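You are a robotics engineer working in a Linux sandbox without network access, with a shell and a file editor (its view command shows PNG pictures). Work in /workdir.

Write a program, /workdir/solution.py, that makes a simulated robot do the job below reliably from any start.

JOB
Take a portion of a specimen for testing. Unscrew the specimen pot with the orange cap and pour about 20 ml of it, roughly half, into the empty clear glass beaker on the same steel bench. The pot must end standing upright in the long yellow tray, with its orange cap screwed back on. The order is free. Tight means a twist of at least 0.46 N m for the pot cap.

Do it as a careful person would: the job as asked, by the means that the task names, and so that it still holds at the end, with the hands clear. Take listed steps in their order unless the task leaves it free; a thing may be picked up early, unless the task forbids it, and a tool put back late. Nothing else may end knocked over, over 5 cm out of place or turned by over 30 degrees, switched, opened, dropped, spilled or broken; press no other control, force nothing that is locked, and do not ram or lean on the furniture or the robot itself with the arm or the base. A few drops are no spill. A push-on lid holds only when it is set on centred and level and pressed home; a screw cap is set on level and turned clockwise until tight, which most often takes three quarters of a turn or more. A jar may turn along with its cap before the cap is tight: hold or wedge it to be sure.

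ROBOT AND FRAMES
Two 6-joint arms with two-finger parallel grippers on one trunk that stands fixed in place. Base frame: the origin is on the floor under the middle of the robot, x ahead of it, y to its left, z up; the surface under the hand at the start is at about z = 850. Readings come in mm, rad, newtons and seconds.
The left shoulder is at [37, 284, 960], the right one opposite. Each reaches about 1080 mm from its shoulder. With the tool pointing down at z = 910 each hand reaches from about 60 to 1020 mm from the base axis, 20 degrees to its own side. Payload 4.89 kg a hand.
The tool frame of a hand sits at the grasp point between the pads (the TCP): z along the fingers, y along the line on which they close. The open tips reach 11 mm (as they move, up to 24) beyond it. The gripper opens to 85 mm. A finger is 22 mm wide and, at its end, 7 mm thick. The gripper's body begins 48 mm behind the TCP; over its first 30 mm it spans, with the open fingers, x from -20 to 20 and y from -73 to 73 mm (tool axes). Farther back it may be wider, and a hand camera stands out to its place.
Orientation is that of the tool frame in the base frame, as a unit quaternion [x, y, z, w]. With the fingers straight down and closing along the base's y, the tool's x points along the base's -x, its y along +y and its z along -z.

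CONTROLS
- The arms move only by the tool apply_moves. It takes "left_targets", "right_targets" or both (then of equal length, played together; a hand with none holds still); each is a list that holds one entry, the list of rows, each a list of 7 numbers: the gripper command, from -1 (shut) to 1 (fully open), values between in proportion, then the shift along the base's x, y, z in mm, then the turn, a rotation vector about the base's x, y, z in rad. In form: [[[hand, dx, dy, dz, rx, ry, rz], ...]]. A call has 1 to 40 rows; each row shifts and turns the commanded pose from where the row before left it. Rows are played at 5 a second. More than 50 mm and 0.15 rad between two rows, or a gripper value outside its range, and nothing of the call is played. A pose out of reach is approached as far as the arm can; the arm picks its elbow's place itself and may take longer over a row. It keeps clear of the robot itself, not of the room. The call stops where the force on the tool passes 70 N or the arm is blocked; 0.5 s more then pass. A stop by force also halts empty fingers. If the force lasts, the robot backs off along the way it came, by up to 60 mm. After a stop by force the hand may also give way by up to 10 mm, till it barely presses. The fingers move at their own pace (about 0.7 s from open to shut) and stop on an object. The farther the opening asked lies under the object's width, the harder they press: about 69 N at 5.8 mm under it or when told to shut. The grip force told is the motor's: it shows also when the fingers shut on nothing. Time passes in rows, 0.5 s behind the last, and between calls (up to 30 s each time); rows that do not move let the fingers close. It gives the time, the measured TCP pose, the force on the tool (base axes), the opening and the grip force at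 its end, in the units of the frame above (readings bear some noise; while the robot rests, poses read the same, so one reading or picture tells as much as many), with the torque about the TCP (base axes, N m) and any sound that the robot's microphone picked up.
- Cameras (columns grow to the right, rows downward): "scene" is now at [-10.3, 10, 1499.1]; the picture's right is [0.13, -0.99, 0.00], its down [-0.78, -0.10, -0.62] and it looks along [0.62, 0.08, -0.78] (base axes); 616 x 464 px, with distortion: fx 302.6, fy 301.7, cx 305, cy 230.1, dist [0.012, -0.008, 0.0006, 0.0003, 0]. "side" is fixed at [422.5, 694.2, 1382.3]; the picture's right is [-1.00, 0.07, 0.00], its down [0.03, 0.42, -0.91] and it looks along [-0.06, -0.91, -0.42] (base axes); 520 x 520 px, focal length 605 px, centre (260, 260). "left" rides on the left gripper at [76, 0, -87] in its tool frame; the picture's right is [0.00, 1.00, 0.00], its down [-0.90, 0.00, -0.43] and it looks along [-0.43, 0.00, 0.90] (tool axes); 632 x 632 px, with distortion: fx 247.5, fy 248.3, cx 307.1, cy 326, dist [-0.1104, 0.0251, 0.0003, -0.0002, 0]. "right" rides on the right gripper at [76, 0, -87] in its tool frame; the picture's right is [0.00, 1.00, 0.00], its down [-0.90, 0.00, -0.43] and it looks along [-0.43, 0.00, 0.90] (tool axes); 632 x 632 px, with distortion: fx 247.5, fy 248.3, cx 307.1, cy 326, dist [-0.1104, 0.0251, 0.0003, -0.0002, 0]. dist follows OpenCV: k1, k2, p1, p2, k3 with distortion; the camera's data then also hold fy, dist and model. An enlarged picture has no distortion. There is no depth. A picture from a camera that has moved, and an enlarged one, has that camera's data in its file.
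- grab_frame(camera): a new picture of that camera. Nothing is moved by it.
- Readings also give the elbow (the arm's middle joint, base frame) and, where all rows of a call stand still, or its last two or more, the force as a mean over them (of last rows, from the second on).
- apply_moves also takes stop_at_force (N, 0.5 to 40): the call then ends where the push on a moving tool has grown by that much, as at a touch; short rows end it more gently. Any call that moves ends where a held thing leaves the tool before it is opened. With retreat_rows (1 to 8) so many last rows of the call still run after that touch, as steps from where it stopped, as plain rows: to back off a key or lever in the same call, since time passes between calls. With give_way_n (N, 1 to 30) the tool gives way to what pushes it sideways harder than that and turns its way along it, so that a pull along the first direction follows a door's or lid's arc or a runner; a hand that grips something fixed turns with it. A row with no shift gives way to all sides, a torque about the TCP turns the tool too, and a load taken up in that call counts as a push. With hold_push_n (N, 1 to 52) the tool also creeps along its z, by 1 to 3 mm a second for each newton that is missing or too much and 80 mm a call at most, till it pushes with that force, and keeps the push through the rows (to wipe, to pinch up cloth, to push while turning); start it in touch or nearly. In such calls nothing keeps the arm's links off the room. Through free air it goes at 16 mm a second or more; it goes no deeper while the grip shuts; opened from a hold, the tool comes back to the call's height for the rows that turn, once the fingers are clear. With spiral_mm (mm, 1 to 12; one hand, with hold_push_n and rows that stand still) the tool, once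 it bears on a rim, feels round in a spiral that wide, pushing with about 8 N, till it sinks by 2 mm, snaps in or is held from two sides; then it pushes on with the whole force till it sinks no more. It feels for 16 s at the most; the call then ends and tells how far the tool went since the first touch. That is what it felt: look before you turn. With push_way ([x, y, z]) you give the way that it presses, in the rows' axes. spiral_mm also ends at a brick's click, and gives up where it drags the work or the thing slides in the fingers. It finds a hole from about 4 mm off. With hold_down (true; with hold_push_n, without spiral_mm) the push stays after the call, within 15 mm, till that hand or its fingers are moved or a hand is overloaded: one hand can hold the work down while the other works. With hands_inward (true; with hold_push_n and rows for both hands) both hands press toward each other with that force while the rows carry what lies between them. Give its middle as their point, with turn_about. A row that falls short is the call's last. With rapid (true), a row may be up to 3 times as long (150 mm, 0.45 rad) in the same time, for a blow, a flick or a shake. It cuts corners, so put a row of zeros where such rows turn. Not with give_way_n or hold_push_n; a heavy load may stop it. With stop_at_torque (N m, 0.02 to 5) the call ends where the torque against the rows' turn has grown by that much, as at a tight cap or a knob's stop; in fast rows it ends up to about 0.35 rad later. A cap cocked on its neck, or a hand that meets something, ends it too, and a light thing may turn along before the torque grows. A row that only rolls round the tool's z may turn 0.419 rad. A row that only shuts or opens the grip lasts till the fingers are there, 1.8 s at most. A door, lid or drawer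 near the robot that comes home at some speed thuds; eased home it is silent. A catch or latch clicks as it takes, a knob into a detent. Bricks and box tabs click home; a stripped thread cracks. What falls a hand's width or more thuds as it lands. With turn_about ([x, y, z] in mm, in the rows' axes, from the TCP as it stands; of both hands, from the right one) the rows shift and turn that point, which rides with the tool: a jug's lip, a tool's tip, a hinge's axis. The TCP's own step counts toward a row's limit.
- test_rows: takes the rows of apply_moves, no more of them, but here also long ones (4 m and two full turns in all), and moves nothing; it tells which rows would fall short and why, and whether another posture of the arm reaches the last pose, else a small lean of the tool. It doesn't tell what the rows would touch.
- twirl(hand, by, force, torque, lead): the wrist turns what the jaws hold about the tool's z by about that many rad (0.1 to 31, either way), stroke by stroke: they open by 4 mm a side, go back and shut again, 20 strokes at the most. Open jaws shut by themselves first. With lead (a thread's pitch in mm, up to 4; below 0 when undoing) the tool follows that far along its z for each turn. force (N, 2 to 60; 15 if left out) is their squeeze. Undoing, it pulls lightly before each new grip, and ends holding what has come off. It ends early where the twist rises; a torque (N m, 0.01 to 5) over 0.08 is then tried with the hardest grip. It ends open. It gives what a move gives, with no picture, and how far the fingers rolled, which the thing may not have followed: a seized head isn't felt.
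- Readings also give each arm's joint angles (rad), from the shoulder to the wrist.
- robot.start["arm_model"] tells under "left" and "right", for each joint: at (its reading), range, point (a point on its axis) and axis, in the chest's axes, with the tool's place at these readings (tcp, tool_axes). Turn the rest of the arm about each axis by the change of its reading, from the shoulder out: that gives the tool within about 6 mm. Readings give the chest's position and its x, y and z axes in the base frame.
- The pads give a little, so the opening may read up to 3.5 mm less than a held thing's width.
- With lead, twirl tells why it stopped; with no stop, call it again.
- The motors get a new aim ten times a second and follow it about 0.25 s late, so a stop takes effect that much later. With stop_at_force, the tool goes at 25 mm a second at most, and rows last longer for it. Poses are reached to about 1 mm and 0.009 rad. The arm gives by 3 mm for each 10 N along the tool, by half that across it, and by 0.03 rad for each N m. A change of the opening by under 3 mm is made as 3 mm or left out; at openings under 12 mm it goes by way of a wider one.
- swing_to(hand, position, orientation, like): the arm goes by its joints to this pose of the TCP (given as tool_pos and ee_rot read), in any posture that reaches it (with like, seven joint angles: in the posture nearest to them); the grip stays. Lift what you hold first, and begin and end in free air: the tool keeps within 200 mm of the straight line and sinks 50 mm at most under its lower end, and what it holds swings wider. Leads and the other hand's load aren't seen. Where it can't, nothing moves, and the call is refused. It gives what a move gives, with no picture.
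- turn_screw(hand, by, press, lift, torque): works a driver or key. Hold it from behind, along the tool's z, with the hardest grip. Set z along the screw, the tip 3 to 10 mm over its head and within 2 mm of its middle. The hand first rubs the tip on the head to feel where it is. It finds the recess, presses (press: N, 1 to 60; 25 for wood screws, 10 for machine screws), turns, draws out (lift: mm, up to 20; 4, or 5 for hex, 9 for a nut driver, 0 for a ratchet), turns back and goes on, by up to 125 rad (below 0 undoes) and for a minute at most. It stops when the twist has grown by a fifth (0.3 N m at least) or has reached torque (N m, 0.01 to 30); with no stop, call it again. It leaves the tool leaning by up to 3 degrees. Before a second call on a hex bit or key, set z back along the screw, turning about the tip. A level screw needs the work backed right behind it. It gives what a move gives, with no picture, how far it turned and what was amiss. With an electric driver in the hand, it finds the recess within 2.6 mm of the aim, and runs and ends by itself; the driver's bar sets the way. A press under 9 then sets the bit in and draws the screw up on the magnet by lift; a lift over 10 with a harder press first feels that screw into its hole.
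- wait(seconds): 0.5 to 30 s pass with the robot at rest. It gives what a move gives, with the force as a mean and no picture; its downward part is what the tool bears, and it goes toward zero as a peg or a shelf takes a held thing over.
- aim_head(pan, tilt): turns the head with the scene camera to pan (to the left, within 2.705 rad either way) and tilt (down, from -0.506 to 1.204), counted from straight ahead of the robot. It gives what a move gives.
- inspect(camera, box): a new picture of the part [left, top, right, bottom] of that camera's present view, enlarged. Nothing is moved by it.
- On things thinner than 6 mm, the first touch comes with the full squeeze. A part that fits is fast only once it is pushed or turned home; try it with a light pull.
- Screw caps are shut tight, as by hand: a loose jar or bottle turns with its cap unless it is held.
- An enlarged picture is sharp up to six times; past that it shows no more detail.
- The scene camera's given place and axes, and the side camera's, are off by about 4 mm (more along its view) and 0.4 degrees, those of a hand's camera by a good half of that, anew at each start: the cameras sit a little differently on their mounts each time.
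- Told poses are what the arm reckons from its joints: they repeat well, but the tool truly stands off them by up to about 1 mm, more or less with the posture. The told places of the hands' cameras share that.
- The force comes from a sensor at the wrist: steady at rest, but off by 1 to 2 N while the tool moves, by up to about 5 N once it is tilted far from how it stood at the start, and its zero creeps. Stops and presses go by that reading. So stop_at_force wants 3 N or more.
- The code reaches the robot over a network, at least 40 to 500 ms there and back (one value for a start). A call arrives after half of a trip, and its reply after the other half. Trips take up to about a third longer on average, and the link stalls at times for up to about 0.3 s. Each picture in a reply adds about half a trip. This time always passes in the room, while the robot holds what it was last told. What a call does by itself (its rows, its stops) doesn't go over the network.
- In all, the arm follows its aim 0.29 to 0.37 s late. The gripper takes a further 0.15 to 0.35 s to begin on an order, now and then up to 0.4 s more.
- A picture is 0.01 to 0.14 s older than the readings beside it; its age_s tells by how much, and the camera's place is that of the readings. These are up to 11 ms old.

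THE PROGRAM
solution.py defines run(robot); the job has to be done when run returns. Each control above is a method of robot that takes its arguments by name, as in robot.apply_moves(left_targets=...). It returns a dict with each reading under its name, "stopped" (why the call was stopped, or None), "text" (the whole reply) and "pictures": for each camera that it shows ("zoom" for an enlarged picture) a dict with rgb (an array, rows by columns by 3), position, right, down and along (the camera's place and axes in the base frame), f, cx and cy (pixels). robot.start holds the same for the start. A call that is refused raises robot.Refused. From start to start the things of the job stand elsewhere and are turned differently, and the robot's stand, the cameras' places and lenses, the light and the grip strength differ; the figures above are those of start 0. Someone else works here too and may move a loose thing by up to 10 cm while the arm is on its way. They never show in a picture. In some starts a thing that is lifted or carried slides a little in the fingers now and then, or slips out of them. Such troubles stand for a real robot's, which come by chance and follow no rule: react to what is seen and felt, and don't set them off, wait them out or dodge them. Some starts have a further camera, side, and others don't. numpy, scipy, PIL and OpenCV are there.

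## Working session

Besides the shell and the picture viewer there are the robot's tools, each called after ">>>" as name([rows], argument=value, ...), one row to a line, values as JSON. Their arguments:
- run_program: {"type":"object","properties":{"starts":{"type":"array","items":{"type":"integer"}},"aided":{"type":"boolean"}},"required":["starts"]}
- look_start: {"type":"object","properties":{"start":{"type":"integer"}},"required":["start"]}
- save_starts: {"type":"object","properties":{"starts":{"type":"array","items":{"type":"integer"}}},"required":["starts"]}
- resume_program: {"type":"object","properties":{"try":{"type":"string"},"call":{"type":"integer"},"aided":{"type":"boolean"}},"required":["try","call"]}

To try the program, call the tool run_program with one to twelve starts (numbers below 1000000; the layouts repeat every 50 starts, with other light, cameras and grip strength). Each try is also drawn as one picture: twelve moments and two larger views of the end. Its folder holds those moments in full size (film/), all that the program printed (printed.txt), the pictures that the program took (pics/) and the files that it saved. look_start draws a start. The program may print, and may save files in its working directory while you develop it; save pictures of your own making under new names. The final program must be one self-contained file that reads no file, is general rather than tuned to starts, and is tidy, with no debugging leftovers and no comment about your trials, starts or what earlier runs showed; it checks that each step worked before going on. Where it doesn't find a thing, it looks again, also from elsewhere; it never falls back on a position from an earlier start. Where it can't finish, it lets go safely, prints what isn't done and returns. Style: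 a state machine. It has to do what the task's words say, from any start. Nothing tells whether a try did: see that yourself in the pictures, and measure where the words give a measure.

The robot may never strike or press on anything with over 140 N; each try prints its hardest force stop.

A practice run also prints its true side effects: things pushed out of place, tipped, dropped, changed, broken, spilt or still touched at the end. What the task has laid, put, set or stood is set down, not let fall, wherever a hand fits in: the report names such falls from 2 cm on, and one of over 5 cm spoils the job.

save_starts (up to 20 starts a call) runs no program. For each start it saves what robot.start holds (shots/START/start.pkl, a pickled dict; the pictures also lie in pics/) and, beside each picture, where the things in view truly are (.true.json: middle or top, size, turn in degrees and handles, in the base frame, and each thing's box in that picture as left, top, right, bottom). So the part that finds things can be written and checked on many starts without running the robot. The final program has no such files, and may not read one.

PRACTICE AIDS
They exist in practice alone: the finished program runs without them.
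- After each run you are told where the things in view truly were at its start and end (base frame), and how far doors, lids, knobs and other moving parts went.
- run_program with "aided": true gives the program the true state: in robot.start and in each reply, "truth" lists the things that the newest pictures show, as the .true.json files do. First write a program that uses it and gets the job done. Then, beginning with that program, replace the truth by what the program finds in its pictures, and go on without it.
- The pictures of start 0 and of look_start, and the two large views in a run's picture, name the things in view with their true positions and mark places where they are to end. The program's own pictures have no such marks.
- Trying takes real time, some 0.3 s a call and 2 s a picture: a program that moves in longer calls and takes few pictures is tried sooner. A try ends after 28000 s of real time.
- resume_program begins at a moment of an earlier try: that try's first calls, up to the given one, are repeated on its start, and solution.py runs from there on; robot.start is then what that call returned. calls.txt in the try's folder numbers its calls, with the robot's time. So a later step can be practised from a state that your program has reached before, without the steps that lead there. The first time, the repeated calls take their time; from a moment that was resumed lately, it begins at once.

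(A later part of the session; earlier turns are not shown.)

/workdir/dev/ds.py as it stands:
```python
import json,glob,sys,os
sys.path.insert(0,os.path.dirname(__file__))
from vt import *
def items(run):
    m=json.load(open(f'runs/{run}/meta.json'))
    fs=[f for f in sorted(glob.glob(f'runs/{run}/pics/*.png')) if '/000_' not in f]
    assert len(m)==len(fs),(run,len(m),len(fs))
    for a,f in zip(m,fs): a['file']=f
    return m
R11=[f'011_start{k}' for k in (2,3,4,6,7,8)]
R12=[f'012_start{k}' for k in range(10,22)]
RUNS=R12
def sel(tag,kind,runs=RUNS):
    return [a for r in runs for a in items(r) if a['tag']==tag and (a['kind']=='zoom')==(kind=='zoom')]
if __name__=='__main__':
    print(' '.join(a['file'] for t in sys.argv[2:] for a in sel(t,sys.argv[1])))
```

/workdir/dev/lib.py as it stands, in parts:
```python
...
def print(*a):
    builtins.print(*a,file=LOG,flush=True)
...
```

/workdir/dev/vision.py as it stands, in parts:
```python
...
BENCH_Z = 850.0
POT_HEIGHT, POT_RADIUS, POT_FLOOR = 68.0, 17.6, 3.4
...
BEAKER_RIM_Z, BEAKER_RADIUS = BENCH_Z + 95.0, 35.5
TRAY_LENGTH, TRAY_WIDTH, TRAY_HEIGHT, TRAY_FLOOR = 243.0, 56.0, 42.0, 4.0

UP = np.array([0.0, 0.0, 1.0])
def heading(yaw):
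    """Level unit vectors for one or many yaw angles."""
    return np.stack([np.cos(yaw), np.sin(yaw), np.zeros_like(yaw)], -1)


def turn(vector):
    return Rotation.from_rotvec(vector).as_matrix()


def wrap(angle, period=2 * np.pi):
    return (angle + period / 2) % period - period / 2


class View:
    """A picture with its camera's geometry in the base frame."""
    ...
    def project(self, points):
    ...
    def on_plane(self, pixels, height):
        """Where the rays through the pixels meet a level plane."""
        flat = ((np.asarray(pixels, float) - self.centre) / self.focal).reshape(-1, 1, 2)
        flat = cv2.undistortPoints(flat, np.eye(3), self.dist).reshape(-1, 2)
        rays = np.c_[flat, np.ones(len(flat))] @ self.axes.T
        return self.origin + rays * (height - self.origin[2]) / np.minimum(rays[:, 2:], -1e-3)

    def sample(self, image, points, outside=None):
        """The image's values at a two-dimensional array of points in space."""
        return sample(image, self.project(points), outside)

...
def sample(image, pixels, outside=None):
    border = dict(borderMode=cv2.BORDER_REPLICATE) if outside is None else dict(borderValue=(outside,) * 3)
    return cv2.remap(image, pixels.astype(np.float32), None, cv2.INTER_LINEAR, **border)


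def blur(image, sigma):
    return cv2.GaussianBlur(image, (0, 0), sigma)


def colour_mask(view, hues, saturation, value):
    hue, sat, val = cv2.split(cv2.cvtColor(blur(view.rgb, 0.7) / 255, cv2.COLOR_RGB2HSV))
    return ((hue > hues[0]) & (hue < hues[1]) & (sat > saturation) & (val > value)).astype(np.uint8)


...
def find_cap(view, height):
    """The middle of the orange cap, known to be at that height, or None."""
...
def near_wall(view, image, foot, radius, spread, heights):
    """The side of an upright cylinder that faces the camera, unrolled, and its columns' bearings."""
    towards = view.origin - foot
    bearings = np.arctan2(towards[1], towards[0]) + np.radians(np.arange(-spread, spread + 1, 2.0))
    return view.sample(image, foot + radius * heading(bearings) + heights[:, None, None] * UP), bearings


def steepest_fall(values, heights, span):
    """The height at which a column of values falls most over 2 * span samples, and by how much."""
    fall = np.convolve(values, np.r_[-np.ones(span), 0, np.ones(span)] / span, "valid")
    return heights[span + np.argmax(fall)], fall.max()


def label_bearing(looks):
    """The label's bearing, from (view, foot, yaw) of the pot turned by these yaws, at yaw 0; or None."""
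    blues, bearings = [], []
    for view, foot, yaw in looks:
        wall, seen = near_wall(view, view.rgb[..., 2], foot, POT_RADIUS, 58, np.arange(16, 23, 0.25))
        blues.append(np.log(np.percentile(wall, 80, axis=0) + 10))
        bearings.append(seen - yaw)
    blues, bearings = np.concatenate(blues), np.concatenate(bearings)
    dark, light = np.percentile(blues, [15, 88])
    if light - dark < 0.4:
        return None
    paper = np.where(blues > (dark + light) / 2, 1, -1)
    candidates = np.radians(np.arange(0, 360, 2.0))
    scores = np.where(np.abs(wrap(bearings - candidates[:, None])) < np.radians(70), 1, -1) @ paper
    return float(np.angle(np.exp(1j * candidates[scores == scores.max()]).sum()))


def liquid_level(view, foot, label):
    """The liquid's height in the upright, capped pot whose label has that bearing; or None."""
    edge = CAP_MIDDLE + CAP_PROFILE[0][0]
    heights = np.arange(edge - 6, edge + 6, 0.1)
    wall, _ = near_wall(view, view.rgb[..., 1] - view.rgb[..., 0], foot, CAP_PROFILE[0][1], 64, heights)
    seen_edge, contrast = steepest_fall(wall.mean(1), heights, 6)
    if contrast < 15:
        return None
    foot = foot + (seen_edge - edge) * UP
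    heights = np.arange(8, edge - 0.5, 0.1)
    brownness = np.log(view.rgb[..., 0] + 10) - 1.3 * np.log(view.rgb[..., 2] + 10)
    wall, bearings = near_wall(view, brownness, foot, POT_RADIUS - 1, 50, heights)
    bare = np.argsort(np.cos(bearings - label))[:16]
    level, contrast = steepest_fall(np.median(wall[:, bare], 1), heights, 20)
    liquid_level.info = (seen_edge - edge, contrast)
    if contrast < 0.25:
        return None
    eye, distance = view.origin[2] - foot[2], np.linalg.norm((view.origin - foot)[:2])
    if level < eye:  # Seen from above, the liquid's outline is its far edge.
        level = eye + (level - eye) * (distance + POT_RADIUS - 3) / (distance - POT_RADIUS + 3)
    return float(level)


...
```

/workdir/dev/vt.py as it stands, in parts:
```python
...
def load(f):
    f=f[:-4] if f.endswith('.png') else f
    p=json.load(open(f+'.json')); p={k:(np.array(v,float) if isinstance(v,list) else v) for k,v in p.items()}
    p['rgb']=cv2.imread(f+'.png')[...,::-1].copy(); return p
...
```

```bash
cd /workdir && python3 - <<'E'
s=open('dev/vision.py').read()
a=s.index("def steepest_fall"); b=s.index("def label_bearing")
s=s[:a]+'''def steepest_fall(columns, heights, span):
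    """Where the columns with the clearest fall (over 2 * span samples) have it, and its size."""
    falls = (columns[:-2 * span] - columns[2 * span:])
    falls = cv2.blur(falls, (3, span))
    clearest = np.argsort(falls.max(0))[-12:]
    return np.median(heights[span + np.argmax(falls[:, clearest], 0)]), np.median(falls.max(0)[clearest])


'''+s[b:]
s=s.replace("steepest_fall(wall.mean(1), heights, 6)","steepest_fall(wall, heights, 5)").replace("if contrast < 15:","if contrast < 25:")
a=s.index("    brownness = np.log"); b=s.index("    eye, distance =")
s=s[:a]+'''    wall, bearings = near_wall(view, np.log(view.rgb + 10), foot, POT_RADIUS - 1, 50, heights)
    red, _, blue = cv2.split(wall[:, np.sort(np.argsort(np.cos(bearings - label))[:18])])
    level, contrast = steepest_fall(red - blue, heights, 12)
    liquid_level.info = (seen_edge - edge, contrast)
    if contrast < 0.2:
        return None
    close = np.abs(heights - level - 0.5) < 2.5
    level, _ = steepest_fall((red - 2 * blue)[close], heights[close], 4)
'''+s[b:]
open('dev/vision.py','w').write(s)
E
python3 dev/t_lev.py
```

```text
011_start2 l0 49.2 [2.2 0.6] off 84 l1 38.1 poured 9.7  equiv tilt 63.0 [0.8 0.7] 4.  897.] tilt 64 (hand 63.6)
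011_start3 l0 27.8 [-0.7  0.5] off 84 l1 29.3 poured -1.3  equiv tilt 69.1 [-0.   0.7] 50. 897.] tilt 68 (hand 67.7)
011_start4 l0 8.8 [0.7 0.6] off 85 l1 37.3 poured -23.7  equiv tilt 63.6 [0.1 0.4] 10. 897.] tilt 64 (hand 63.7)
011_start6 l0 48.8 [0.3 0.5] off 86 l1 33.5 poured 13.3  equiv tilt 66.3 [1.  0.6] 80. 897.] tilt 66 (hand 66.2)
011_start7 l0 49.3 [-0.2  0.5] off 87 l1 42.2 poured 6.3  equiv tilt 59.3 [-1.3  0.6] 1.  897.] tilt 61 (hand 67.8)
011_start8 l0 48.9 [0.  0.5] off -71 l1 37.3 poured 10.1  equiv tilt 63.6 [0.7 0.5] 81. 897.] tilt 64 (hand 64.1)
012_start10 l0 49.1 [-1.5  0.6] off -69 l1 29.2 poured 17.2  equiv tilt 69.1 [-1.5  0.7] variant 3 tilt 42 (hand 41.7)
012_start11 l0 11.6 [-3.6  0.6] off -70 l1 22.9 poured -9.2  equiv tilt 73.3 [-2.6  0.7] variant 0 tilt 71 (hand 71.0)
012_start12 l0 49.0 [-1.3  0.6] off -67 l1 35.5 poured 11.8  equiv tilt 64.9 [-1.6  0.6] variant 2 tilt 37 (hand 42.2)
012_start13 l0 27.7 [-2.6  0.5] off -70 l1 27.2 poured 0.4  equiv tilt 70.5 [-2.3  0.5] variant 2 tilt 42 (hand 42.2)
012_start14 l0 48.7 [1.1 0.5] off -70 l1 26.7 poured 19.0  equiv tilt 70.8 [1.8 0.6] variant 3 tilt 42 (hand 41.9)
012_start16 l0 48.7 [1.1 0.5] off -103 l1 29.7 poured 16.5  equiv tilt 68.8 [1.9 0.5] variant 1 tilt 42 (hand 41.9)
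012_start17 l0 10.0 [0.2 0.7] off -68 l1 28.1 poured -14.9  equiv tilt 69.9 [-0.7  0.7] variant 2 tilt 42 (hand 42.0)
012_start18 l0 9.2 [1.2 0.6] off -67 l1 27.7 poured -15.2  equiv tilt 70.1 [1.2 0.8] variant 0 tilt 71 (hand 70.5)
012_start19 l0 49.0 [-1.7  0.5] off -69 l1 28.9 poured 17.4  equiv tilt 69.3 [-2.   0.5] variant 3 tilt 42 (hand 41.8)
012_start20 l0 29.8 [-0.8  0.5] off -70 l1 28.6 poured 1.0  equiv tilt 69.5 [-0.6  0.5] variant 3 tilt 43 (hand 42.3)
012_start21 l0 10.1 [-3.3  0.7] off -69 l1 27.6 poured -14.4  equiv tilt 70.2 [-3.4  0.7] variant 0 tilt 71 (hand 71.4)
```

```bash
cd /workdir && cat > dev/t_lev2.py <<'E'
import sys,time,re; sys.path.insert(0,'dev')
from ds import *
import vision as V
im=np.full((700,1800,3),255,np.uint8)
for r in (R11+R12):
    g=sel('gauge','zoom',[r])
    if not g: continue
    for n,k in enumerate((1,3 if r in R12 else 5)):
        a=g[k]; v=V.View(load(a['file'])); t=min([t for t in a['truth'] if t['name']=='specimen pot'],key=lambda t:-t['centre'][2])
        hs=np.arange(6,58,0.1); wall,b=V.near_wall(v,np.log(v.rgb+10),np.array(t['centre'])-[0,0,34],16.6,50,hs)
        w=np.median(wall[:,np.argsort(np.cos(b-np.radians(t['yaw']-90)))[:18]],1); col=np.random.randint(0,200,3).tolist()
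        cv2.polylines(im,[np.c_[n*900+hs*15,300-(w[:,0]-w[:,2])*200].astype(np.int32)],False,col)
        cv2.polylines(im,[np.c_[n*900+hs*15,690-(w[:,2]-3)*120].astype(np.int32)],False,col)
for y in (300,200,100): cv2.line(im,(0,y),(1800,y),(0,0,255))
cv2.imwrite('view/a.png',im)
E
python3 dev/t_lev2.py
```

```text
(no output)
```

View /workdir/view/a.png

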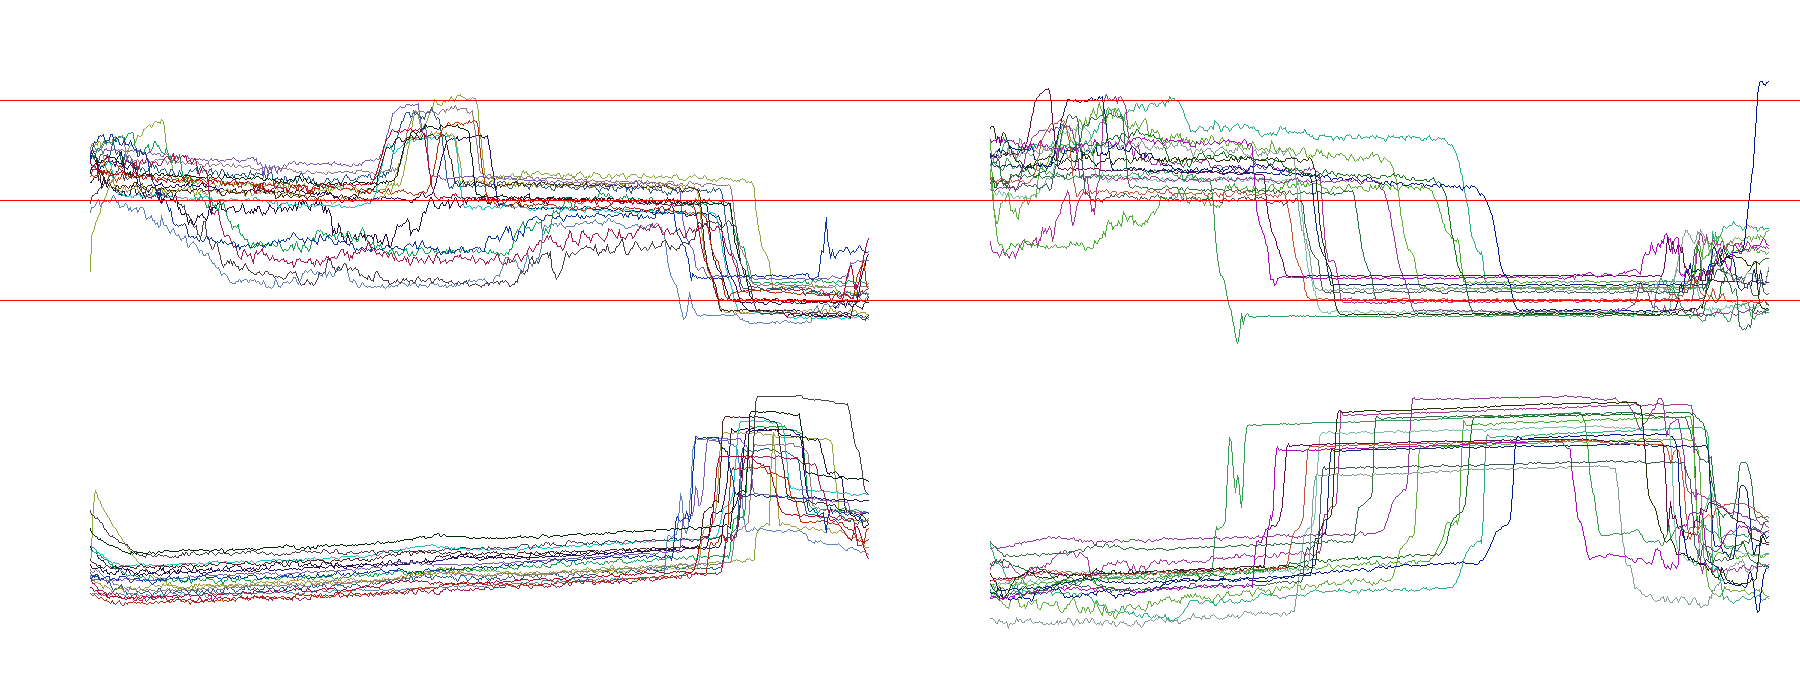

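```bash
cd /workdir && python3 - <<'E'
s=open('dev/vision.py').read()
a=s.index("    red, _, blue = cv2.split"); b=s.index("    eye, distance =")
s=s[:a]+'''    red, _, blue = cv2.split(wall[:, np.sort(np.argsort(np.cos(bearings - label))[:18])])
    level, contrast = steepest_fall(0.5 * red - 1.5 * blue, heights, 7)
    liquid_level.info = (seen_edge - edge, contrast)
    if contrast < 0.3 or np.median((red - blue)[heights < level]) < np.min(np.median(red - blue, 1)) + 0.05:
        return None
'''+s[b:]
s=s.replace("    falls = (columns[:-2 * span] - columns[2 * span:])\n    falls = cv2.blur(falls, (3, span))","    falls = cv2.blur(columns[:-2 * span] - columns[2 * span:], (3, span))")
open('dev/vision.py','w').write(s)
E
python3 dev/t_lev.py
```

```text
011_start2 l0 48.9 [2.2 1.1] off 84 l1 37.8 poured 9.7  equiv tilt 63.2 [0.8 1.2] 4.  897.] tilt 64 (hand 63.6)
011_start3 l0 48.4 [-0.7  0.9] off 84 l1 28.9 poured 16.9  equiv tilt 69.3 [-0.   1.2] 50. 897.] tilt 68 (hand 67.7)
011_start4 l0 48.6 [0.7 1.1] off 85 l1 37.0 poured 10.1  equiv tilt 63.8 [0.1 1. ] 10. 897.] tilt 64 (hand 63.7)
011_start6 l0 48.4 [0.3 1. ] off 86 l1 33.2 poured 13.2  equiv tilt 66.5 [1. 1.] 80. 897.] tilt 66 (hand 66.2)
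011_start7 l0 48.7 [-0.2  0.8] off 87 l1 41.9 poured 6.0  equiv tilt 59.6 [-1.3  0.9] 1.  897.] tilt 61 (hand 67.8)
011_start8 l0 48.5 [0. 1.] off -71 l1 37.1 poured 10.0  equiv tilt 63.7 [0.7 0.9] 81. 897.] tilt 64 (hand 64.1)
012_start10 l0 48.5 [-1.5  1.1] off -69 l1 28.7 poured 17.1  equiv tilt 69.5 [-1.5  1.2] variant 3 tilt 42 (hand 41.7)
012_start11 l0 48.3 [-3.6  0.8] off -70 l1 22.5 poured 22.1  equiv tilt 73.6 [-2.6  1.2] variant 0 tilt 71 (hand 71.0)
012_start12 l0 48.5 [-1.3  1. ] off -67 l1 35.3 poured 11.5  equiv tilt 65.0 [-1.6  1. ] variant 2 tilt 37 (hand 42.2)
012_start13 l0 48.5 [-2.6  0.7] off -70 l1 26.9 poured 18.6  equiv tilt 70.7 [-2.3  1.1] variant 2 tilt 42 (hand 42.2)
012_start14 l0 48.3 [1.1 0.9] off -70 l1 26.4 poured 18.9  equiv tilt 71.0 [1.8 1.1] variant 3 tilt 42 (hand 41.9)
012_start16 l0 48.4 [1.1 1. ] off -103 l1 29.4 poured 16.4  equiv tilt 69.0 [1.9 1. ] variant 1 tilt 42 (hand 41.9)
012_start17 l0 48.5 [0.2 0.9] off -68 l1 27.7 poured 18.0  equiv tilt 70.1 [-0.7  1.2] variant 2 tilt 42 (hand 42.0)
012_start18 l0 48.4 [1.2 1.2] off -67 l1 27.4 poured 18.1  equiv tilt 70.3 [1.2 1.3] variant 0 tilt 71 (hand 70.5)
012_start19 l0 48.7 [-1.7  0.9] off -69 l1 28.4 poured 17.5  equiv tilt 69.7 [-2.   1.1] variant 3 tilt 42 (hand 41.8)
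012_start20 l0 48.4 [-0.8  0.7] off -70 l1 28.3 poured 17.4  equiv tilt 69.7 [-0.6  1. ] variant 3 tilt 43 (hand 42.3)
012_start21 l0 48.6 [-3.3  0.9] off -69 l1 27.2 poured 18.5  equiv tilt 70.5 [-3.4  1.2] variant 0 tilt 71 (hand 71.4)
```

```bash
cd /workdir && cat >> dev/vision.py <<'E'


# ---------------------------------------------------------------- the beaker and the tray

def find_beaker(view, low, high):
    """The best match for the beaker's dark rim between two corners (x, y): its middle and score 0..1."""
    step = 1.0 if max(np.subtract(high, low)) > 120 else 0.5
    margin = int((BEAKER_RADIUS + 6) / step)
    xs, ys = (a + step * np.arange(-margin, int((b - a) / step) + margin) for a, b in zip(low, high))
    plane = np.stack(np.broadcast_arrays(xs, ys[:, None], BEAKER_RIM_Z), -1)
    scale = view.scale(plane[len(ys) // 2, len(xs) // 2])
    grey = view.sample(blur(np.log(view.rgb.mean(2) + 10), max(0.5, 0.5 * scale)), plane, outside=0.0)

    def shifted(offset):
        dx, dy = np.round(offset[:2] / step).astype(int) + margin
        return grey[dy:dy + len(ys) - 2 * margin, dx:dx + len(xs) - 2 * margin]

    spokes = heading(np.linspace(0, 2 * np.pi, 60, endpoint=False))
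    score = 0.0
    for spoke in spokes:
        rim = np.minimum(shifted((BEAKER_RADIUS - 0.6) * spoke), shifted((BEAKER_RADIUS + 0.6) * spoke))
        beside = np.minimum(shifted((BEAKER_RADIUS - 4) * spoke), shifted((BEAKER_RADIUS + 4) * spoke))
        score = score + np.clip((beside - rim - 0.02) / 0.12, 0, 1) / len(spokes)
    find_beaker.map = score
    _, best, _, (ix, iy) = cv2.minMaxLoc(blur(score, 0.6 / step))
    return plane[iy + margin, ix + margin], best


def tray_corners(middle, yaw):
    signs = np.array([[x, y, z] for x in (-0.5, 0.5) for y in (-0.5, 0.5) for z in (0, 1)])
    box = signs * [TRAY_LENGTH, TRAY_WIDTH, TRAY_HEIGHT]
    return np.array([middle[0], middle[1], BENCH_Z]) + box @ turn(yaw * UP).T


def find_tray(view):
    """Fits a long box to the yellow areas. Gives the middle of its floor and its yaw, or None."""
    mask = cv2.morphologyEx(colour_mask(view, (31, 56), 0.42, 0.1), cv2.MORPH_CLOSE, np.ones((3, 3), np.uint8))
    count, labels, stats, _ = cv2.connectedComponentsWithStats(mask)
    best, best_overlap = None, 0.62
    for blob in 1 + np.argsort(-stats[1:, cv2.CC_STAT_AREA])[:4]:
        spots = view.on_plane(np.argwhere(labels == blob)[:, ::-1], BENCH_Z + 0.7 * TRAY_HEIGHT)[:, :2]
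        if len(spots) < 150 or np.linalg.norm(spots.mean(0)) > 1200:
            continue
        length = np.linalg.eigh(np.cov(spots.T))[1][:, 1]

        def overlap(x):
            outline = cv2.convexHull(view.project(tray_corners(x, x[2] / 100)).astype(np.float32))
            drawn = np.zeros(mask.shape, np.uint8)
            cv2.fillConvexPoly(drawn, np.clip(outline * 16, -1e6, 1e6).astype(np.int32), 255, cv2.LINE_AA, 4)
            common = drawn[mask > 0].sum() / 255
            return common / (drawn.sum() / 255 + 1e-6 + np.sum((labels == blob) * (255 - drawn)) / 255)

        start = np.r_[spots.mean(0), 100 * np.arctan2(length[1], length[0])]
        fit = minimize(lambda x: -overlap(x), start, method="Nelder-Mead",
                       options=dict(initial_simplex=np.r_[[start], start + 10 * np.eye(3)], xatol=0.2, fatol=1e-3))
        if -fit.fun > best_overlap:
            best, best_overlap = (np.array([*fit.x[:2], BENCH_Z + TRAY_FLOOR]), fit.x[2] / 100), -fit.fun
    find_tray.info = best_overlap
    return best
E
cat > dev/t_bk.py <<'E'
import sys,time,re; sys.path.insert(0,'dev')
from ds import *
import vision as V
np.set_printoptions(precision=1,suppress=True)
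def second(P,low):
    m=V.find_beaker.map.copy(); st=1 if m.shape[0]>250 else 0.5; cv2.circle(m,(int((P[0]-low[0])/st),int((P[1]-low[1])/st)),int(10/st),0,-1); return m.max()
def one(f,truth,wide,cap=False,tray=False):
    v=V.View(load(f)); B=[t for t in truth if t['name']=='lab beaker']; s=''
    if B and wide is not None:
        B=np.array(B[0]['centre']); low,high=((180,-480),(760,420)) if wide else (B[:2]-50,B[:2]+50)
        t0=time.time(); P,sc=V.find_beaker(v,low,high); s='%s %.2f/%.2f'%(P[:2]-B[:2],sc,second(P,low))
    if cap:
        c=V.find_cap(v,914.5); C=min([np.array(t['centre']) for t in truth if t['name']=='pot cap'],key=lambda c:c[1]); s+=' cap %s'%(None if c is None else c[:2]-C[:2])
    if tray:
        t0=time.time(); o=V.find_tray(v); T=[t for t in truth if t['name']=='drip tray'][0]; y=np.radians(T['yaw'])
        s+=' tray '+('None' if o is None else '%s %.1f %.2f %.1fs'%((V.turn(-y*V.UP)@(o[0]-T['top']))[:2],np.degrees(V.wrap(o[1]-y,np.pi)),V.find_tray.info,time.time()-t0))
    return s
if sys.argv[1]=='shots':
  for n in range(40):
    f=glob.glob(f'shots/{n}/pics/*scene.png')[0]; t=json.load(open(f[:-4]+'.true.json')); t=t['things'] if isinstance(t,dict) else t
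    print(n,one(f,t,True,True,True))
else:
  for r in R11+R12:
    s=r[4:]
    for a in items(r):
        if sys.argv[1]=='survey' and a['tag']=='survey' and a['kind']=='zoom': s+=' '+one(a['file'],a['truth'],True,True,True)
        if sys.argv[1]=='hand' and a['tag'] in('beaker','beaker2') and a['kind']=='zoom': s+=' | '+one(a['file'],a['truth'],False)
        if sys.argv[1]=='hand' and a['tag']=='beaker' and a['kind']!='zoom': s+=' | '+one(a['file'],a['truth'],True)
        if sys.argv[1]=='hand' and a['tag']=='tray': s+=' | '+one(a['file'],a['truth'],None,False,True)
    print(s)
E
python3 dev/t_bk.py survey; python3 dev/t_bk.py hand
```

```text
start2 [7. 1.] 0.79/0.51 cap [ 8.9 -1.1] tray [-4.5 -7.8] -0.3 0.83 0.2s
start3 [6. 3.] 0.81/0.37 cap [6.5 2.6] tray [11.4  4. ] 1.0 0.81 0.2s
start4 [0. 6.] 0.68/0.64 cap [  20.8 -174.7] tray [5.  0.2] -0.9 0.87 0.1s
start6 [ 1. -4.] 0.92/0.67 cap [ 0.9 -3.2] tray [10.3 -3.2] 0.9 0.82 0.2s
start7 [4. 3.] 0.85/0.59 cap [7.3 2.1] tray [ 0.7 -6.7] 0.5 0.87 0.2s
start8 [-4.  4.] 0.77/0.59 cap [  17.1 -175.9] tray [6.6 3.2] -1.5 0.82 0.2s
start10 [-5. -4.] 0.92/0.69 cap [-2.2 -3.6] tray [ 0.9 -0.3] -0.9 0.86 0.1s
start11 [6. 3.] 0.86/0.37 cap [13.9  3.5] tray [ 1.3 12.8] 0.1 0.84 0.2s
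start12 [4. 9.] 0.73/0.64 cap [6.1 7.2] tray [10.2 -5.3] -0.8 0.85 0.2s
start13 [4. 4.] 0.75/0.67 cap [1.6 4.9] tray [5.3 4.9] 0.7 0.88 0.2s
start14 [ 0. -5.] 0.90/0.49 cap [-0.7 -7.5] tray [ 2.1 -7.6] -1.5 0.82 0.1s
start15 [-12.   0.] 0.60/0.51 cap [-15.4  -3.9] tray [-2.5 14.4] -1.3 0.81 0.2s
start16 [ 1. 11.] 0.63/0.38 cap [2.  5.1] tray [6.1 2.8] 2.3 0.87 0.2s
start17 [6. 0.] 0.92/0.63 cap [11.2  0.9] tray [ -2.6 -11.1] -0.7 0.89 0.2s
start18 [-2. -2.] 0.85/0.69 cap [-0.8 -3.8] tray [ 6.3 -1.5] -1.0 0.82 0.2s
start19 [ 2. -6.] 0.81/0.51 cap [ 3.4 -5.4] tray [9.9 1.7] 0.5 0.87 0.2s
start20 [-5. -2.] 0.77/0.54 cap [-3.2 -1.8] tray [-1.7  1.3] 1.3 0.85 0.2s
start21 [5. 7.] 0.84/0.60 cap [6.3 5.6] tray [-8.6 -8. ] 1.8 0.85 0.2s
start2 | [ 2. -1.] 0.55/0.25 | [ 2.  -0.5] 0.61/0.18 | [ 3.  -0.5] 0.51/0.19 |  tray [ 9.3 -4.2] -0.4 0.90 0.3s
start3 | [0. 5.] 0.91/0.37 | [0.5 4.5] 0.96/0.22 | [1. 4.] 0.54/0.22 |  tray [15.6 -1.7] -0.1 0.83 0.2s
start4 | [-1.  1.] 0.56/0.36 | [0. 1.] 0.71/0.30 | [0. 1.] 0.51/0.29 |  tray [11.9  4.1] -0.7 0.90 0.2s
start6 | [0. 0.] 0.63/0.34 | [0.  0.5] 0.61/0.20 | [ 0.5 -1.5] 0.47/0.27 |  tray [32.7 -2.5] 0.0 0.82 0.1s
start7 | [276. 171.] 0.02/0.03 | [-2.5  0. ] 0.53/0.22 | [-4.   1.5] 0.51/0.29 |  tray [9.4 3.4] 0.3 0.90 0.3s
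start8 | [-1.  0.] 0.60/0.27 | [-0.5  0. ] 0.81/0.30 | [ 1. -1.] 0.58/0.31 |  tray [11.6 -1.5] -0.1 0.86 0.1s
start10 | [19. 65.] 0.02/0.03 | [-4.   2.5] 0.66/0.16 | [-3.5  3.5] 0.52/0.19 |  tray [ 0.5 -2.3] 0.7 0.89 0.0s
start11 | [-6. -5.] 0.78/0.29 | [-6.  -4.5] 0.79/0.21 | [-6.5 -5. ] 0.54/0.21 |  tray [ 0.6 -4.8] -0.8 0.85 0.2s
start12 | [ 1. 55.] 0.02/0.02 | [-1.  2.] 0.71/0.17 | [-1.   1.5] 0.50/0.19 |  tray [14.3  4.1] 0.1 0.91 0.2s
start13 | [ 72. 105.] 0.02/0.03 | [-1.  2.] 0.58/0.22 | [-2.   4.5] 0.43/0.27 |  tray [14.9 -2. ] 0.5 0.85 0.1s
start14 | [-1.  2.] 0.74/0.39 | [-1.   1.5] 0.83/0.23 | [0.  0.5] 0.70/0.21 |  tray [16.1 -3.2] 0.1 0.89 0.3s
start15
start16 | [ 69. 116.] 0.02/0.02 | [0. 1.] 0.73/0.21 | [0.5 0.5] 0.54/0.24 |  tray [8.7 2. ] 0.0 0.90 0.2s
start17 | [-1.  0.] 0.67/0.23 | [-1.5 -0.5] 0.79/0.22 | [-0.5  0. ] 0.52/0.21 |  tray [16.6  3.2] -0.2 0.90 0.2s
start18 | [1. 0.] 0.96/0.25 | [0.5 0. ] 0.98/0.24 | [1.5 1. ] 0.55/0.20 |  tray [ 6.3 -4.3] 0.4 0.85 0.1s
start19 | [1. 1.] 0.59/0.32 | [1. 1.] 0.67/0.22 | [-1.  2.] 0.47/0.26 |  tray [ 2.4 -4. ] -0.0 0.84 0.2s
start20 | [-148. -269.] 0.02/0.03 | [-0.5  1.5] 0.86/0.23 | [0.5 1. ] 0.56/0.19 |  tray [-2.9 -0.3] -0.0 0.85 0.3s
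start21 | [-1. -3.] 0.61/0.23 | [-1.5 -2.5] 0.69/0.22 | [-2.  -4.5] 0.51/0.24 |  tray [ 4.8 -3.1] -0.1 0.90 0.1s
```

```bash
cd /workdir && cat > dev/t_v.py <<'E'
import sys,time,re; sys.path.insert(0,'dev')
from ds import *
import vision as V
ims=[]
for r in ('011_start4','011_start8','012_start13'):
    a=sel('survey','zoom',[r])[0]; v=V.View(load(a['file'])); d=v.rgb.astype(np.uint8).copy()
    d[V.colour_mask(v,(9,29),0.45,0.5)>0]=(255,0,255)
    V.find_beaker(v,(180,-480),(760,420)); m=V.find_beaker.map.copy()
    for k in range(3):
        _,s,_,(x,y)=cv2.minMaxLoc(m); cv2.circle(m,(x,y),15,0,-1); u=v.project([180+x,-480+y,945]).astype(int); cv2.putText(d,'%.2f'%s,tuple(u.tolist()),0,0.5,(0,255,0),1)
    ims.append(d[:460,:616])
for r in ('011_start6','011_start3','012_start11'):
    a=sel('tray','full',[r])[0]; v=V.View(load(a['file'])); d=v.rgb.astype(np.uint8).copy(); o=V.find_tray(v)
    m=V.colour_mask(v,(31,56),0.42,0.1)>0; d2=d.copy(); d2[m]=(255,0,255)
    cv2.polylines(d2,[cv2.convexHull(v.project(V.tray_corners(*o)).astype(np.int32))],True,(0,255,0))
    ims.append(cv2.resize(np.vstack([d[150:265,153:461],d2[150:265,153:461]]),(616,460)))
cv2.imwrite('view/a.png',np.vstack([np.hstack(ims[:3]),np.hstack(ims[3:])])[...,::-1])
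E
python3 dev/t_v.py
```

```text
(no output)
```

View /workdir/view/a.png

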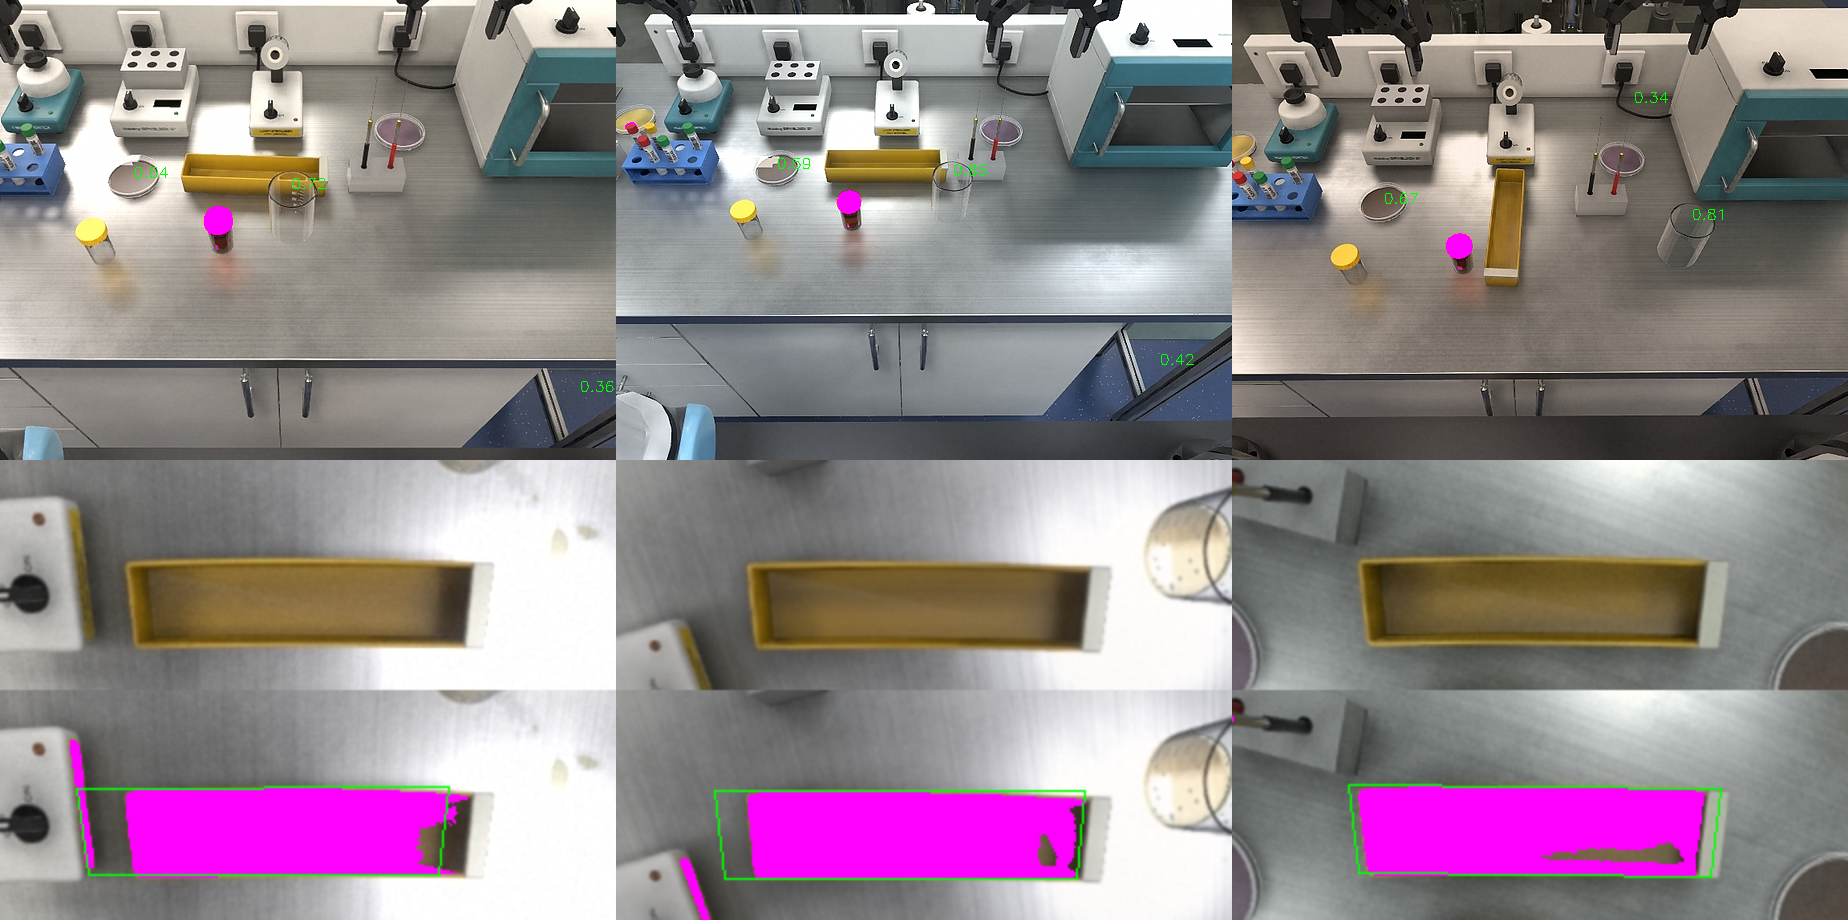

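```bash
cd /workdir && python3 - <<'E'
s=open('dev/vision.py').read()
a=s.index("def find_beaker"); b=s.index("def find_tray")
s=s[:a]+'''def find_beaker(view, low, high):
    """The best match for the beaker's dark rim between two corners (x, y): its middle and a score."""
    step = 1.0 if max(np.subtract(high, low)) > 120 else 0.5
    margin = int((BEAKER_RADIUS + 14) / step)
    xs, ys = (a + step * np.arange(-margin, int((b - a) / step) + margin) for a, b in zip(low, high))
    plane = np.stack(np.broadcast_arrays(xs, ys[:, None], BEAKER_RIM_Z), -1)
    scale = view.focal[0] / np.linalg.norm(plane.mean((0, 1)) - view.origin)
    shades = view.sample(blur(np.log(view.rgb + 10), max(0.5, 0.5 * scale)), plane, outside=0.0)
    grey = shades.mean(2)

    def shifted(image, offset):
        dx, dy = np.round(offset[:2] / step).astype(int) + margin
        return image[dy:dy + len(ys) - 2 * margin, dx:dx + len(xs) - 2 * margin]

    spokes = heading(np.linspace(0, 2 * np.pi, 60, endpoint=False))
    darkness = filling = 0.0
    for spoke in spokes:
        rim, beside = (np.minimum(shifted(grey, (BEAKER_RADIUS - gap) * spoke),
                                  shifted(grey, (BEAKER_RADIUS + gap) * spoke)) for gap in (0.6, 4))
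        darkness = darkness + np.clip((beside - rim - 0.02) / 0.12, 0, 1)
        inside, outside = (shifted(shades, (BEAKER_RADIUS + gap) * spoke) for gap in (-10, 12))
        filling = filling + np.clip(inside - outside, -0.4, 0.4)
    # The bench shows through the beaker, while a round dish differs from what lies around it.
    score = (darkness - np.maximum(np.abs(filling).max(2) - 0.08 * len(spokes), 0) * 1.5) / len(spokes)
    find_beaker.map = score
    _, best, _, (ix, iy) = cv2.minMaxLoc(blur(score, 0.6 / step))
    return plane[iy + margin, ix + margin], best


def tray_edges(middle, yaw):
    signs = np.array([[x, y, z] for x in np.linspace(-0.5, 0.5, 9) for y in (-0.5, 0.5) for z in (0, 1)])
    box = signs * [TRAY_LENGTH, TRAY_WIDTH, TRAY_HEIGHT]
    return np.array([middle[0], middle[1], BENCH_Z]) + box @ turn(yaw * UP).T


'''+s[b:]
s=s.replace("tray_corners","tray_edges").replace("= 243.0, 56.0","= 228.0, 56.0")
open('dev/vision.py','w').write(s)
s=open('dev/t_bk.py').read()
s=s.replace("c[1]); s+=' cap %s'%(None if c is None else c[:2]-C[:2])","c[1]); C=C if C[1]<200 else C+[20,-180,0]; s+=' cap %s'%(None if c is None else c[:2]-C[:2])")
open('dev/t_bk.py','w').write(s)
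E
python3 dev/t_bk.py survey | cut -d' ' -f1-9; python3 dev/t_bk.py hand | sed 's/  */ /g';  python3 dev/t_bk.py shots | sed 's/  */ /g'
```

```text
start2 [7. 1.] 0.79/0.34 cap [ 8.9 -1.1] tray
start3 [6. 3.] 0.80/0.31 cap [6.5 2.6] tray [9.4
start4 [-1.  6.] 0.61/0.30 cap [0.8 5.3] tray
start6 [ 1. -4.] 0.92/0.33 cap [ 0.9 -3.2]
start7 [4. 3.] 0.85/0.38 cap [7.3 2.1] tray [
start8 [-4.  4.] 0.75/0.42 cap [-2.9  4.1]
start10 [-5. -4.] 0.92/0.39 cap [-2.2 -3.6] tray [
start11 [6. 3.] 0.86/0.30 cap [13.9  3.5] tray
start12 [4. 9.] 0.69/0.35 cap [6.1 7.2] tray [
start13 [4. 4.] 0.75/0.34 cap [1.6 4.9] tray [9.6
start14 [ 0. -5.] 0.90/0.32 cap [-0.7 -7.5] tray
start15 [-12.   0.] 0.60/0.41 cap [-15.4 
start16 [ 1. 11.] 0.63/0.39 cap [2.  5.1]
start17 [6. 0.] 0.92/0.28 cap [11.2  0.9] tray
start18 [-2. -2.] 0.85/0.35 cap [-0.8 -3.8] tray [
start19 [ 2. -6.] 0.81/0.32 cap [ 3.4 -5.4]
start20 [-5. -2.] 0.77/0.37 cap [-3.2 -1.8] tray [6.5
start21 [5. 7.] 0.83/0.42 cap [6.3 5.6] tray [-1.4
start2 | [ 2. -1.] 0.63/0.41 | [ 2. -0.5] 0.62/0.18 | [ 3. -0.5] 0.51/0.19 | tray [ 5.7 -5.4] -0.5 0.94 0.3s
start3 | [0. 5.] 0.66/0.37 | [0.5 4.5] 0.71/0.16 | [1. 4.] 0.47/0.19 | tray [8.1 0.1] -1.2 0.87 0.2s
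start4 | [0. 0.] 0.36/0.36 | [0. 0.5] 0.51/0.28 | [0.5 1.5] 0.39/0.31 | tray [5.2 2.7] -1.1 0.94 0.2s
start6 | [0. 0.] 0.59/0.39 | [0.5 0. ] 0.58/0.21 | [ 0.5 -1.5] 0.47/0.27 | tray [ 9.9 -0.3] -0.2 0.85 0.1s
start7 | [-2. 1.] 0.52/0.32 | [-2.5 0. ] 0.53/0.22 | [-4. 1.5] 0.51/0.29 | tray [6.2 2.1] 0.0 0.94 0.2s
start8 | [-1. 0.] 0.71/0.25 | [-0.5 0. ] 0.79/0.27 | [ 1. -1.] 0.58/0.27 | tray [ 7.3 -3.8] 0.1 0.89 0.1s
start10 | [-4. 3.] 0.52/0.44 | [-4. 2.5] 0.44/0.17 | [-3.5 3.5] 0.50/0.19 | tray [ 8.4 -0.3] 0.4 0.92 0.1s
start11 | [-6. -5.] 0.78/0.27 | [-6. -4.5] 0.78/0.19 | [-6.5 -5. ] 0.49/0.22 | tray [ 3.6 -3.1] -0.8 0.89 0.2s
start12 | [-2. 2.] 0.64/0.42 | [-1. 2.] 0.68/0.15 | [-1. 1.5] 0.51/0.19 | tray [9. 3.1] -0.1 0.95 0.2s
start13 | [-2. 2.] 0.52/0.38 | [-1. 2.5] 0.56/0.22 | [-2. 4.5] 0.37/0.23 | tray [5.9 0.2] -0.6 0.89 0.2s
start14 | [-2. 2.] 0.61/0.41 | [-1. 1.5] 0.65/0.20 | [0. 0.5] 0.70/0.20 | tray [ 5.8 -1.6] -0.8 0.90 0.3s
start15
start16 | [0. 1.] 0.62/0.49 | [0. 1.] 0.75/0.22 | [0.5 0.5] 0.44/0.23 | tray [2.3 0.9] -0.1 0.94 0.2s
start17 | [-1. 0.] 0.67/0.23 | [-1.5 -0.5] 0.74/0.17 | [-0.5 0. ] 0.46/0.17 | tray [9.3 1.6] -0.6 0.93 0.3s
start18 | [1. 0.] 0.94/0.25 | [ 0. -0.5] 0.96/0.22 | [1. 1.] 0.54/0.20 | tray [ 3.5 -2.4] 0.6 0.89 0.2s
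start19 | [1. 1.] 0.43/0.34 | [1. 1.] 0.48/0.12 | [-1. 2.] 0.47/0.26 | tray [ 5.2 -2.7] 0.0 0.87 0.2s
start20 | [0. 1.] 0.71/0.28 | [0. 1.5] 0.86/0.17 | [0.5 1. ] 0.56/0.17 | tray [ 1.9 -1. ] 0.2 0.89 0.3s
start21 | [-1. -3.] 0.59/0.25 | [-1.5 -2.5] 0.68/0.22 | [-2. -4.5] 0.52/0.24 | tray [ 5.1 -1. ] 0.6 0.94 0.1s
0 [0. 8.] 0.62/0.30 cap [ 0.8 10.3] tray [-5.3 -3. ] -0.2 0.90 0.1s
1 [5. 2.] 0.80/0.33 cap [3.2 2.2] tray [ 4.7 -0.6] 0.9 0.87 0.2s
2 [7. 2.] 0.42/0.35 cap [ 8.7 -0.5] tray [-0.3 -5.9] 1.0 0.84 0.2s
3 [6. 6.] 0.56/0.30 cap [5.9 4.8] tray [7.7 6.2] 1.4 0.81 0.2s
4 [-302. 21.] 0.32/0.29 cap [4.1 5.9] tray [ 9.8 -2.9] 0.8 0.88 0.2s
5 [3. 8.] 0.63/0.32 cap [ 4.2 10.2] tray [13.5 -2.9] 0.8 0.90 0.1s
6 [ 1. -5.] 0.81/0.32 cap [ 0.7 -4.2] tray [38.7 -6.1] -0.7 0.84 0.2s
7 [5. 4.] 0.53/0.35 cap [8.6 3.2] tray [ 4.3 -7.5] 0.3 0.88 0.1s
8 [-4. 5.] 0.42/0.33 cap [-3.4 3.6] tray [5.6 3.3] -0.6 0.85 0.0s
9 [345. 62.] 0.29/0.29 cap [-0.2 -0.9] tray [ 3.2 -4.2] 2.0 0.83 0.2s
10 [-6. -2.] 0.85/0.25 cap [-3.3 -1.2] tray [ 4.8 -2.9] 0.1 0.87 0.1s
11 [4. 5.] 0.67/0.32 cap [12.4 4.7] tray [ 1.5 10.6] 1.7 0.84 0.2s
12 [7. 7.] 0.31/0.33 cap [8.9 5.7] tray [ 7.2 -7.1] -0.2 0.86 0.2s
13 [5. 3.] 0.47/0.33 cap [1.9 5.3] tray [37.9 5.5] -0.0 0.91 0.2s
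14 [ 1. -4.] 0.80/0.38 cap [ 1.2 -6.7] tray [ 3.2 -8.5] -2.3 0.78 0.1s
15 [334. 26.] 0.33/0.29 cap [-14.8 -0.2] tray [-4.4 15.7] -0.6 0.83 0.2s
16 [-265. 282.] 0.32/0.32 cap [3.8 3.4] tray [5.6 1. ] 2.9 0.90 0.2s
17 [6. 2.] 0.80/0.41 cap [12.1 2.5] tray [ 4.6 -11.3] 0.1 0.89 0.1s
18 [-3. -2.] 0.76/0.32 cap [-0.7 -4.7] tray [ 7.2 -1.4] 0.2 0.83 0.1s
19 [ 1. -7.] 0.57/0.28 cap [ 3.2 -6.2] tray [10.8 0.4] -0.1 0.90 0.2s
20 [-4. -2.] 0.40/0.37 cap [-2.8 -1.6] tray [6.5 1.5] 1.6 0.85 0.1s
21 [3. 8.] 0.64/0.35 cap [4. 7.] tray [ 1.1 -7.8] 1.9 0.85 0.2s
22 [-5. 3.] 0.64/0.33 cap [-0. 3.5] tray [4. 3.1] -0.4 0.86 0.2s
23 [ 6. -1.] 0.42/0.34 cap [6.2 0.9] tray [3. 7.3] 0.4 0.81 0.2s
24 [282. 71.] 0.28/0.29 cap [-3.3 8.3] tray [10.6 8.1] 1.4 0.87 0.1s
25 [-2. 0.] 0.58/0.31 cap [-4.2 -2.9] tray [-5.8 -2.7] 1.6 0.78 0.2s
26 [3. 7.] 0.91/0.36 cap [7.6 7.6] tray [4.9 8.4] 0.9 0.86 0.2s
27 [4. 2.] 0.56/0.28 cap [ 4.8 -0.6] tray [ 0.1 -0.5] -0.4 0.85 0.1s
28 [-6. -1.] 0.39/0.28 cap [-3.5 -0.1] tray [34.7 0.3] -1.1 0.81 0.2s
29 [-306. -5.] 0.31/0.28 cap [-7.5 -3. ] tray [-2.2 9.7] 0.2 0.81 0.1s
30 [-272. 271.] 0.34/0.28 cap [4.4 2.8] tray [ 1.2 -2.5] 3.3 0.81 0.1s
31 [-4. 5.] 0.64/0.35 cap [ 0.3 10.1] tray [10.5 3.2] 0.6 0.86 0.1s
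32 [-1. 3.] 0.65/0.32 cap [2.9 2.2] tray [2.7 1.6] 1.0 0.90 0.2s
33 [2. 5.] 0.93/0.29 cap [ 6.2 10. ] tray [-4.9 6.9] 1.2 0.93 0.1s
34 [6. 2.] 0.79/0.33 cap [6.4 4.8] tray [-6.2 4.7] -1.7 0.86 0.1s
35 [ 4. -3.] 0.81/0.30 cap [ 4.6 -4.8] tray [-2.1 4.5] 1.5 0.86 0.1s
36 [-4. 2.] 0.42/0.32 cap [-5.5 -1.7] tray [ 3.5 -6. ] -0.7 0.86 0.2s
37 [-209. 202.] 0.34/0.33 cap [-0.2 -3.1] tray [-3. 2.4] 0.4 0.85 0.2s
38 [-2. 2.] 0.72/0.47 cap [-0.7 2.8] tray [ 0. -1.7] -0.5 0.90 0.1s
39 [1. 5.] 0.35/0.31 cap [5.6 6.8] tray [ 6.5 -1.9] 1.7 0.87 0.1s
```

```bash
cd /workdir && cat > dev/t_v.py <<'E'
import sys,time,re; sys.path.insert(0,'dev')
from ds import *
import vision as V
ims=[]
for r in R12:
    s=r
    for a in items(r):
        if a['tag']!='pot42' or (a['kind']=='zoom')!=(a['cam']=='scene'): continue
        v=V.View(load(a['file'])); B=[np.array(t['centre']) for t in a['truth'] if t['name']=='lab beaker']
        if not B: s+=' unseen'; continue
        B=B[0]; P,sc=V.find_beaker(v,B[:2]-30,B[:2]+30); s+=' %s %s %.2f'%(a['cam'],P[:2]-B[:2],sc)
        d=v.rgb.astype(np.uint8).copy()
        for u in v.project(np.array([B[0],B[1],945])+35.5*V.heading(np.arange(0,6.28,0.5))).astype(int): cv2.circle(d,tuple(u.tolist()),1,(0,255,0),-1)
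        ims.append(cv2.resize(d[150:450,157:457] if a['cam']!='scene' else d,(460,400)))
    print(s)
cv2.imwrite('view/a.png',np.vstack([np.hstack(ims[k:k+4]) for k in (0,4)])[...,::-1])
E
python3 dev/t_v.py
```

```text
012_start10 left [-4.  4.] 0.35 scene [-7. -3.] 0.36
012_start11 right [-8.  -2.5] 0.45 scene [4.5 2. ] 0.50
012_start12 left [0.  1.5] 0.35 scene [ 7.  10.5] 0.44
012_start13 left [ 5.5 22.5] 0.24 scene [4.5 3.5] 0.46
012_start14 left [ 2. -2.] 0.56 scene [ 2.5 -7.5] 0.29
012_start15
012_start16 left [ 1.5 -0.5] 0.19 scene [ 1.5 12.5] 0.29
012_start17 right [-1.  0.] 0.38 scene [ 6.5 -0.5] 0.45
012_start18 right [2.  7.5] 0.30 scene [-3. -3.] 0.53
012_start19 left [2. 4.] 0.31 scene [ 2.5 -6. ] 0.36
012_start20 left [19. 26.] 0.26 scene [-3. 11.] 0.28
012_start21 right [-4. -7.] 0.24 scene [5.5 5. ] 0.37
```

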